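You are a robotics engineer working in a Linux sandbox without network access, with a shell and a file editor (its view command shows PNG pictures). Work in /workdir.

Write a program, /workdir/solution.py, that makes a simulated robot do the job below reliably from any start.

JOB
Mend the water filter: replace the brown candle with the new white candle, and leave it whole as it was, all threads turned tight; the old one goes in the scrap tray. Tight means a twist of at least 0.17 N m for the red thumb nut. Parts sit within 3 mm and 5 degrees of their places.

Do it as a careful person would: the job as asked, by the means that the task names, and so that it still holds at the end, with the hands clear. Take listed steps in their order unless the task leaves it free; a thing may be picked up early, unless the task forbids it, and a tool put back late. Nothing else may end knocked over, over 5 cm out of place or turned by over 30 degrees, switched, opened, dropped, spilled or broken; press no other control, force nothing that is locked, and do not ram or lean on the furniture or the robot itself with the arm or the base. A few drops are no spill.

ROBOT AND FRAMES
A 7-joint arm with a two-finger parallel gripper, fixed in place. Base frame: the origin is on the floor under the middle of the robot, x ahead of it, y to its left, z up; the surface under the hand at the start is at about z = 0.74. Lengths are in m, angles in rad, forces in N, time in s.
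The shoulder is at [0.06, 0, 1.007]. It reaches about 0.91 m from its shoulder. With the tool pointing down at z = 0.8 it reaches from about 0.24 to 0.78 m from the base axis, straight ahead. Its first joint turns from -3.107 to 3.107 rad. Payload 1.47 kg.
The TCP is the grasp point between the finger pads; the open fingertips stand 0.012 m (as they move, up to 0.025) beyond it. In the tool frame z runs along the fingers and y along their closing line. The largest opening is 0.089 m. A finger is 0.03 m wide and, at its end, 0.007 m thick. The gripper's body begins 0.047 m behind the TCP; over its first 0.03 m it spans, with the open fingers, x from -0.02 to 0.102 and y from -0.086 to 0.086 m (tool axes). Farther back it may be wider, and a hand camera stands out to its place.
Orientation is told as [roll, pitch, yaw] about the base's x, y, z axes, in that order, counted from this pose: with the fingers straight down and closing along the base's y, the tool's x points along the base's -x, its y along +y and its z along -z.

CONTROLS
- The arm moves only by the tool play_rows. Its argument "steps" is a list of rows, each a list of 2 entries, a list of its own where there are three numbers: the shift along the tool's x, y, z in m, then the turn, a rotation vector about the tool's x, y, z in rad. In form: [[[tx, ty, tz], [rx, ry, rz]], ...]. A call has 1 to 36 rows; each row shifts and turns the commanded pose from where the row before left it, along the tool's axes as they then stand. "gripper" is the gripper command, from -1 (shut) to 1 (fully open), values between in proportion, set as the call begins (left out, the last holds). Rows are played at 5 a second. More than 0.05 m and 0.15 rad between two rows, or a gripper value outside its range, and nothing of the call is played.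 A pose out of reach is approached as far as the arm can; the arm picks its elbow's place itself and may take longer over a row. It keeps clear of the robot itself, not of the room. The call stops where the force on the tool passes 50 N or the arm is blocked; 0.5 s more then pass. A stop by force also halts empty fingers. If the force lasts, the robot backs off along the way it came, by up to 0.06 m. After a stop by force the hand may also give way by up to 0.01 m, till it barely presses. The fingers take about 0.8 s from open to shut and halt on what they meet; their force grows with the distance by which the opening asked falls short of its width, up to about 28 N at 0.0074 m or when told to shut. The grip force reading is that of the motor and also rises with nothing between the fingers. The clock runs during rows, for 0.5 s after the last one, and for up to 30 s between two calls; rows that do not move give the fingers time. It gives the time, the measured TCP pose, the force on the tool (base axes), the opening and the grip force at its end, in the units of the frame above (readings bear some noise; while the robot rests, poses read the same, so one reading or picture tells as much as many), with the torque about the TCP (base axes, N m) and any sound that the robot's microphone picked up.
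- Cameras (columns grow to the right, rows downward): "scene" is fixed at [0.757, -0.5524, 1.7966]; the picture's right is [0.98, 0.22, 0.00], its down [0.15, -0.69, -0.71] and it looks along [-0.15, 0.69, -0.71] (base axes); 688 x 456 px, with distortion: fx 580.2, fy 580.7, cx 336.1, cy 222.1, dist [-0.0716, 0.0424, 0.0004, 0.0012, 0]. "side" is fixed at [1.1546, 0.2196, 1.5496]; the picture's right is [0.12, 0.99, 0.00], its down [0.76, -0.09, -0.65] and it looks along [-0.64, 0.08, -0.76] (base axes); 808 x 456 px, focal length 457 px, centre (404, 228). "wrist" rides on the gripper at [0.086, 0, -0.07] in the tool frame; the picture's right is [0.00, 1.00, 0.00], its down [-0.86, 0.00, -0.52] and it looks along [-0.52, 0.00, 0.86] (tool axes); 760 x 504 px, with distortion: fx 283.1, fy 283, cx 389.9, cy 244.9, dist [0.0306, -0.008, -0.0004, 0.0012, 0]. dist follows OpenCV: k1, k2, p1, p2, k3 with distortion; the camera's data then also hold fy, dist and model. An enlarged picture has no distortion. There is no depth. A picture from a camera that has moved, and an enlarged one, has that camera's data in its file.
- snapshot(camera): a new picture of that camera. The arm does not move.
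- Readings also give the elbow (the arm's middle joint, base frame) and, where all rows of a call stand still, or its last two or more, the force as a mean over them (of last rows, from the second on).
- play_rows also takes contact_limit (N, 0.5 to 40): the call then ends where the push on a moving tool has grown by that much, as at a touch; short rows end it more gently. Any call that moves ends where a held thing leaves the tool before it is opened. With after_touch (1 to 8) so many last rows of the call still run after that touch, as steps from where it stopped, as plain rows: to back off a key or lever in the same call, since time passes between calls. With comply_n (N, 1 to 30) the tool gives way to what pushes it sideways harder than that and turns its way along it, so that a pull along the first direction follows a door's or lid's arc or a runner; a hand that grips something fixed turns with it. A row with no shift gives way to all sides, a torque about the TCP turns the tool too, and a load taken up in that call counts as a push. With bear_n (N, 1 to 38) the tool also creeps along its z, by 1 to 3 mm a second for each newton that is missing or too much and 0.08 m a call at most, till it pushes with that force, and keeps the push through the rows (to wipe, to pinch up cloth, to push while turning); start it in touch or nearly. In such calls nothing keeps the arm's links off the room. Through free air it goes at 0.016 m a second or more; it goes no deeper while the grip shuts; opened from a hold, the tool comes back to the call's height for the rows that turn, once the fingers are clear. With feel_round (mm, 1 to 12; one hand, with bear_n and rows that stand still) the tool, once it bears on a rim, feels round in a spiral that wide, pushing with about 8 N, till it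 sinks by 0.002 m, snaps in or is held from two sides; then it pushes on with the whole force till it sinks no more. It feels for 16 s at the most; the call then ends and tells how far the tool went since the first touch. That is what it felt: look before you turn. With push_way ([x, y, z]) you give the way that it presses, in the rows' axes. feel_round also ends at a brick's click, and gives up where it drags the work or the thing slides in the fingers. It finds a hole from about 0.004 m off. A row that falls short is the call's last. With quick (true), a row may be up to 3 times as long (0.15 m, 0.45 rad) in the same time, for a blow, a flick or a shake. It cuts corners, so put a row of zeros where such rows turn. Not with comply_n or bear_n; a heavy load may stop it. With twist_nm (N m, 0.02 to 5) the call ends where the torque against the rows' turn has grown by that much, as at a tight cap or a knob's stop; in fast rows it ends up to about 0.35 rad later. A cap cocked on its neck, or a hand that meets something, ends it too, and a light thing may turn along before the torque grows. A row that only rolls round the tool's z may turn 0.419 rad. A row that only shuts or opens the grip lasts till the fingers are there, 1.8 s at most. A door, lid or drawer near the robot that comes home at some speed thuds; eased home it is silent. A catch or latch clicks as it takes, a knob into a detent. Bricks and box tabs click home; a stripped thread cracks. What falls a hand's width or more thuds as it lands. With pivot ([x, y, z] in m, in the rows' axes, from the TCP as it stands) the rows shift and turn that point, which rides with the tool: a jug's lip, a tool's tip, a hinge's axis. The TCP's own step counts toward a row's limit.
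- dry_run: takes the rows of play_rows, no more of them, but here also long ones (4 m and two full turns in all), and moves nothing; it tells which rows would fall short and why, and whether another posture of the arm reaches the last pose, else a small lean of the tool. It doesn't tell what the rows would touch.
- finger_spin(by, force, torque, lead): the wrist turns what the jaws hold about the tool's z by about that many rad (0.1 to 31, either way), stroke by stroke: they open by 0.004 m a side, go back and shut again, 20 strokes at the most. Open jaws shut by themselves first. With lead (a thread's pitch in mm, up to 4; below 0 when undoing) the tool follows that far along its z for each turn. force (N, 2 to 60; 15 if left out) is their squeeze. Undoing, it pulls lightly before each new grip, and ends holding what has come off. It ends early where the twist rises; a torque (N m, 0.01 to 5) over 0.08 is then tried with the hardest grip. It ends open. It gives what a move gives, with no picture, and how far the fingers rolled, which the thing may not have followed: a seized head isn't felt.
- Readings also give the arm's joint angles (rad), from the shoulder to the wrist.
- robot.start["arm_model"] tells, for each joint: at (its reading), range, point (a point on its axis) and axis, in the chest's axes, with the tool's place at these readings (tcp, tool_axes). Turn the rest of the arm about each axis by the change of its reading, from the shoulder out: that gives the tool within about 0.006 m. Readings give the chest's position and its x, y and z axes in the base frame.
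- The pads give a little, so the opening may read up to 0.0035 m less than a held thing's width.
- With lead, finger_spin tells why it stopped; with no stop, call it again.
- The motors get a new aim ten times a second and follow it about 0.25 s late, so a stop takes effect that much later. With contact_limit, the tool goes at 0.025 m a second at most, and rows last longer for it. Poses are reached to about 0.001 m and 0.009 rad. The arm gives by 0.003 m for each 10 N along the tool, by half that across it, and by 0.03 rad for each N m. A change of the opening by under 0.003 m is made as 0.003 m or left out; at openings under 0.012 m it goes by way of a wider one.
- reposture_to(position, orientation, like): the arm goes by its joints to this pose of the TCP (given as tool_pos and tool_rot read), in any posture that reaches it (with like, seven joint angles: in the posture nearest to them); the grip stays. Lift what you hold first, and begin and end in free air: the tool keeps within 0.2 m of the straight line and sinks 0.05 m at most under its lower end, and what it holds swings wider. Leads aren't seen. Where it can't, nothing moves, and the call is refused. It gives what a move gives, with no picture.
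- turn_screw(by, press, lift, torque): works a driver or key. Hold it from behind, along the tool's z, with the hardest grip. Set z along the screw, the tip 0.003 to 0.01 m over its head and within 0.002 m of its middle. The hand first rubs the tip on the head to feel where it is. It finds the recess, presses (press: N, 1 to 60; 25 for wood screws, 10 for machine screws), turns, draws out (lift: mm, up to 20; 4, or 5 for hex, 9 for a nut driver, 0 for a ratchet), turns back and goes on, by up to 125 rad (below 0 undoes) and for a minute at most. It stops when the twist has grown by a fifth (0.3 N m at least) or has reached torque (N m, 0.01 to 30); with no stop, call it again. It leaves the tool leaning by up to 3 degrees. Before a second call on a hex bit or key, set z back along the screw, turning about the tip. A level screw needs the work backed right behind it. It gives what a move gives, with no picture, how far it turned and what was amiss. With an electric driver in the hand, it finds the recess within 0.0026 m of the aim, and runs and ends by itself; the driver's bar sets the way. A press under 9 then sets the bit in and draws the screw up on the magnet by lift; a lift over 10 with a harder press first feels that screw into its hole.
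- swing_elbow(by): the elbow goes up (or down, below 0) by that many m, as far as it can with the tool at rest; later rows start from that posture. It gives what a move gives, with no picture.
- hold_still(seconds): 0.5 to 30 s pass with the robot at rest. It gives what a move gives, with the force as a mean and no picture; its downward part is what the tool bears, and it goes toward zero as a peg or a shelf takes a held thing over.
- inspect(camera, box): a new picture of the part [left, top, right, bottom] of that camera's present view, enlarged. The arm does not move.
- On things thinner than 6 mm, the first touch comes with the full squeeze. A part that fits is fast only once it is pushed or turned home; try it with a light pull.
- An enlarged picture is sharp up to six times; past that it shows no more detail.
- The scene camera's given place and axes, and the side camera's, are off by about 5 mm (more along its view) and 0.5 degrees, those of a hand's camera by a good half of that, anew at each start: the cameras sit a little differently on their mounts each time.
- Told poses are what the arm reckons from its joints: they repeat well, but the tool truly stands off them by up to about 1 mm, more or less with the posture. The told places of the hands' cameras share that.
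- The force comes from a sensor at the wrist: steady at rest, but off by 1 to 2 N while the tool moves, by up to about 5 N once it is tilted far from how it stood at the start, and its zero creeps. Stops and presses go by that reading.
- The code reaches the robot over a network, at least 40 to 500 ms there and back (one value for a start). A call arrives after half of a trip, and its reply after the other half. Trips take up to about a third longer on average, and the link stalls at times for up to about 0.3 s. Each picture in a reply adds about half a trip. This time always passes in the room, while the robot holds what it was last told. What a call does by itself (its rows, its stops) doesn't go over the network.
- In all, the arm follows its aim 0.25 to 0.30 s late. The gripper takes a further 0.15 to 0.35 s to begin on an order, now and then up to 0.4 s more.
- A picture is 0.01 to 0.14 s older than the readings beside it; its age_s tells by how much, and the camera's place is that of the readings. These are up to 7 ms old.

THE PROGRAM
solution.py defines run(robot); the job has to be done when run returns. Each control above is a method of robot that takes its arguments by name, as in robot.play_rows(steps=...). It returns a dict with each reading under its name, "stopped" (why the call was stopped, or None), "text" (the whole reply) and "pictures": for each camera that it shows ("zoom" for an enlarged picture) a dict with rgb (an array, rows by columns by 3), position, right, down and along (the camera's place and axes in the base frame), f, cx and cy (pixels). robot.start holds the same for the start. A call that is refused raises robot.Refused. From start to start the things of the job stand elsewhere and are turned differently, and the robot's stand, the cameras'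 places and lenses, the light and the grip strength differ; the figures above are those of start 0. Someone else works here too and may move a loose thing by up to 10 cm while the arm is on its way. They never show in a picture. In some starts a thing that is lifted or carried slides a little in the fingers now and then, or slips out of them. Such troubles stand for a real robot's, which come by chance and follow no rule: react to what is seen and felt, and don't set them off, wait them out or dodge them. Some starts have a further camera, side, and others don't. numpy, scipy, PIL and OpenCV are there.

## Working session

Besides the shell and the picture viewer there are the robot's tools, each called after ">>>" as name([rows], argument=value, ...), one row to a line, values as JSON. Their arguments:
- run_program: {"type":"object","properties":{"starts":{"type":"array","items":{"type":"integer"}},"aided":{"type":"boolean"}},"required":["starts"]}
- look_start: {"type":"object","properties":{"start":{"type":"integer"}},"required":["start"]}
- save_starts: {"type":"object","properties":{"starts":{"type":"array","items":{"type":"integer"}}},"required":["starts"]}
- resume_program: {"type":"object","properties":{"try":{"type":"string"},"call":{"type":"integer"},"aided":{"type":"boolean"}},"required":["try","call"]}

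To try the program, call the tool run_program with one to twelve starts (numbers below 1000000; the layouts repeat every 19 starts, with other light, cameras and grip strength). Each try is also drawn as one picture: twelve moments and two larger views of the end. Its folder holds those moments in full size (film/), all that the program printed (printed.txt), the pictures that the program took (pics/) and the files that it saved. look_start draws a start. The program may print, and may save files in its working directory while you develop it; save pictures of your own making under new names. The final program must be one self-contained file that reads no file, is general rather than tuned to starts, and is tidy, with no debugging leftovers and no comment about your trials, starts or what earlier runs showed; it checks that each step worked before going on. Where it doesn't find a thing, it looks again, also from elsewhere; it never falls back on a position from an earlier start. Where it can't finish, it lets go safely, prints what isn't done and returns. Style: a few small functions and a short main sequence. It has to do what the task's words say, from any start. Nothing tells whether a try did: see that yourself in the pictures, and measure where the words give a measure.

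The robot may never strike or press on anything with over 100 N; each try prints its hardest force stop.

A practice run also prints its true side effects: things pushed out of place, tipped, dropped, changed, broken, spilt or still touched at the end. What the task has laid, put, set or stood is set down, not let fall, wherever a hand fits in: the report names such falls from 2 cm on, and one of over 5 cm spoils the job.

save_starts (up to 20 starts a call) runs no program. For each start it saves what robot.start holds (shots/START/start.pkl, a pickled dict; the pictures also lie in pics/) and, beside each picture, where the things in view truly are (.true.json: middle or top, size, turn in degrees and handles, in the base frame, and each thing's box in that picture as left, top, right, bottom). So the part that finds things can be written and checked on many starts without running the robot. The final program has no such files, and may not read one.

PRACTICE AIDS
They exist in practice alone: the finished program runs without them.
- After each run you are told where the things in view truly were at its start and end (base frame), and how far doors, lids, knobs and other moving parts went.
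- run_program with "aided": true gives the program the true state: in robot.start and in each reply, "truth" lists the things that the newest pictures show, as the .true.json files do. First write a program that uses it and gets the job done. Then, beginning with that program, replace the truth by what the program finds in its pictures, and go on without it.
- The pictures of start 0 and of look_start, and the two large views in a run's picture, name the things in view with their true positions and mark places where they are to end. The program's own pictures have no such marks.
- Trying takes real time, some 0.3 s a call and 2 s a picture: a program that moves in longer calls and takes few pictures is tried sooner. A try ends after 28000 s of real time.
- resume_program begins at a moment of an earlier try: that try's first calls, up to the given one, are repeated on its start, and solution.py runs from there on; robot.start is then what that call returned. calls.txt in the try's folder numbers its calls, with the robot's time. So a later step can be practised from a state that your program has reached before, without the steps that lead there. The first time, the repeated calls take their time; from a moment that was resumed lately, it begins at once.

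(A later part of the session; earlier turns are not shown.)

View /workdir/runs/031_start143/film.png

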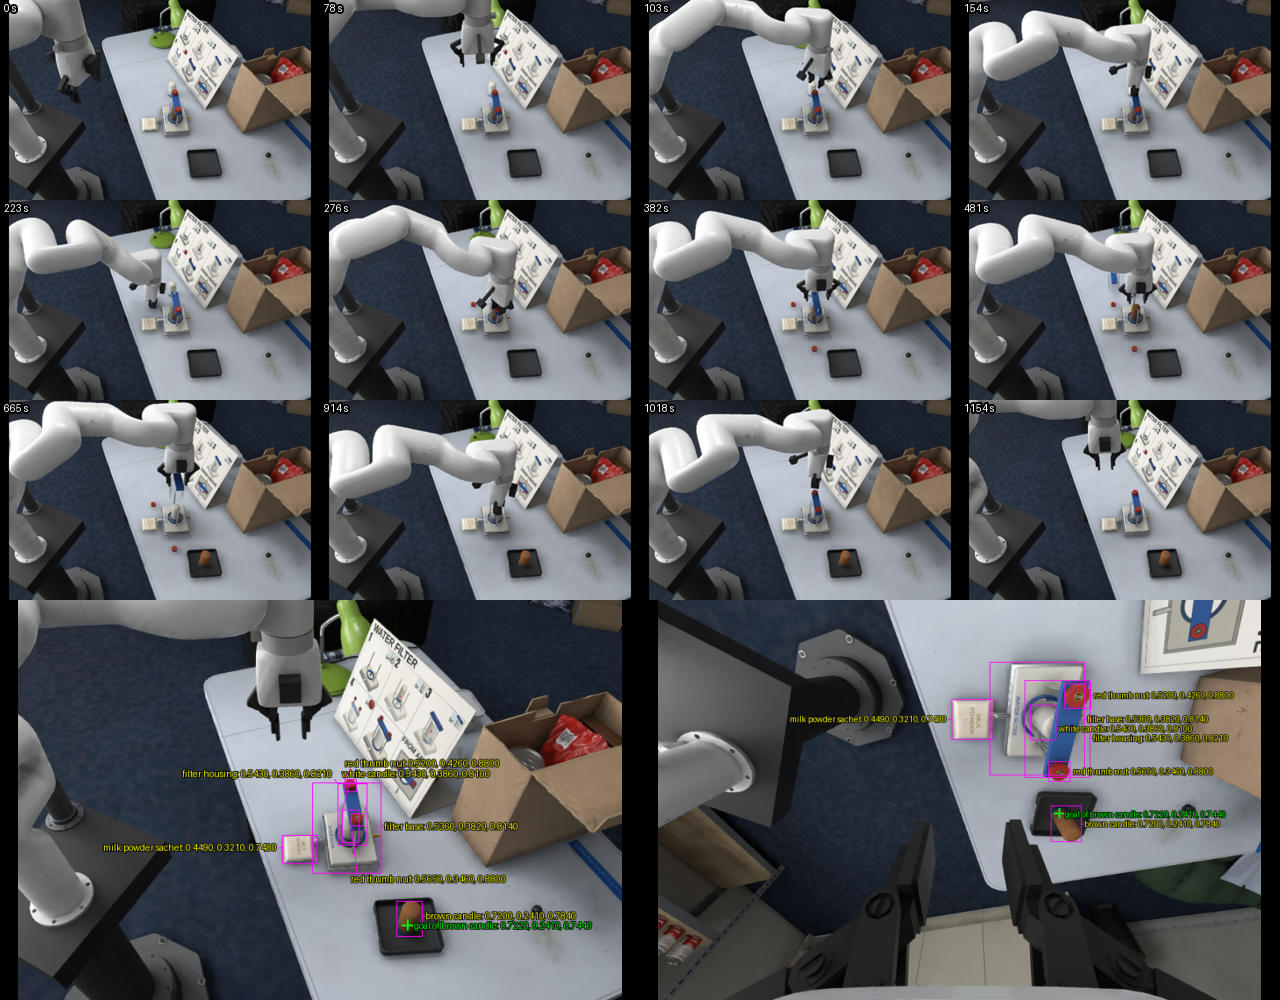

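View /workdir/runs/031_start145/film.png

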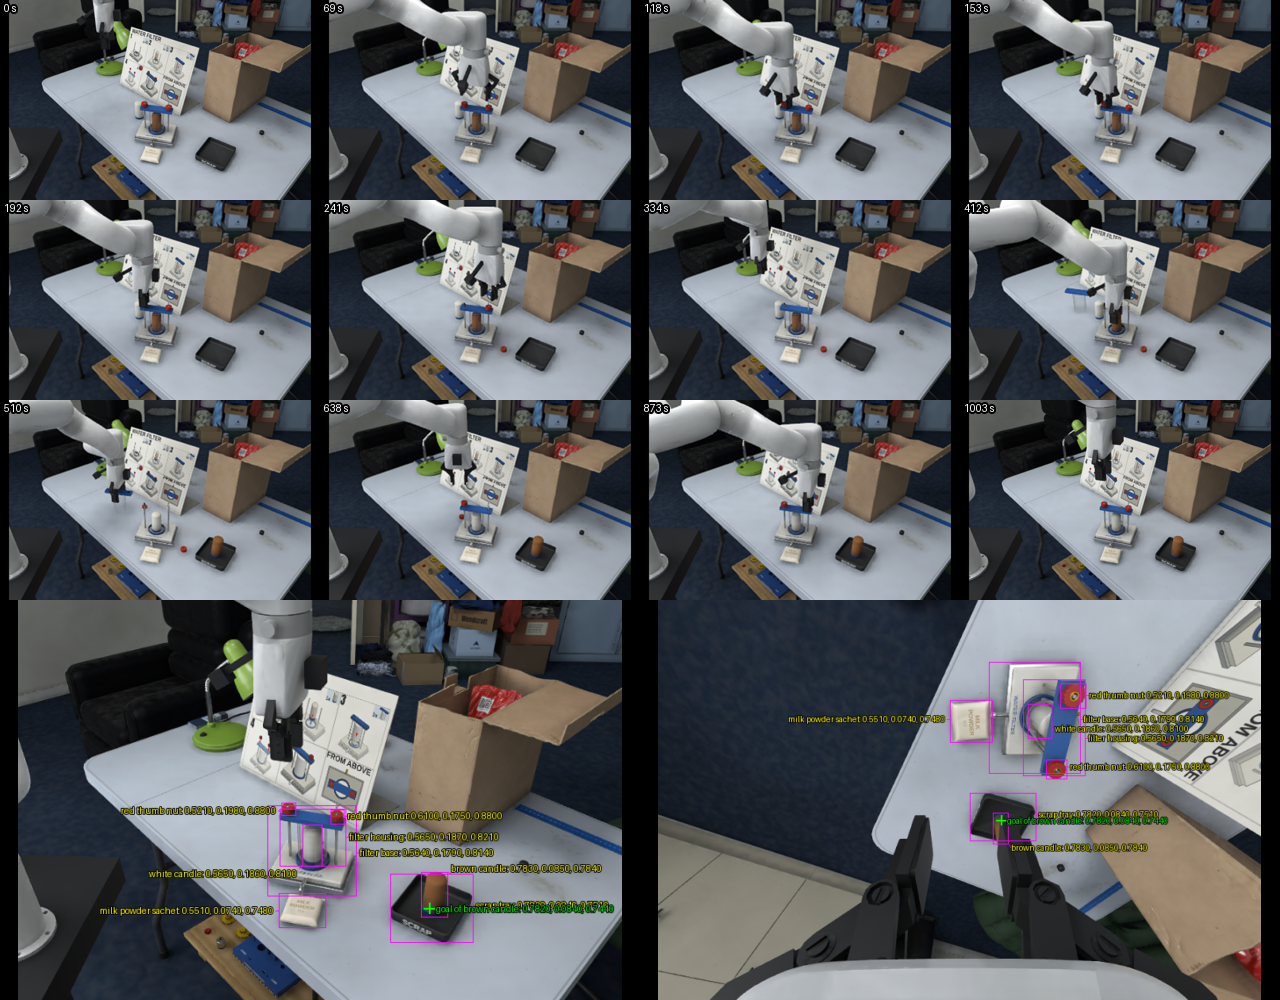

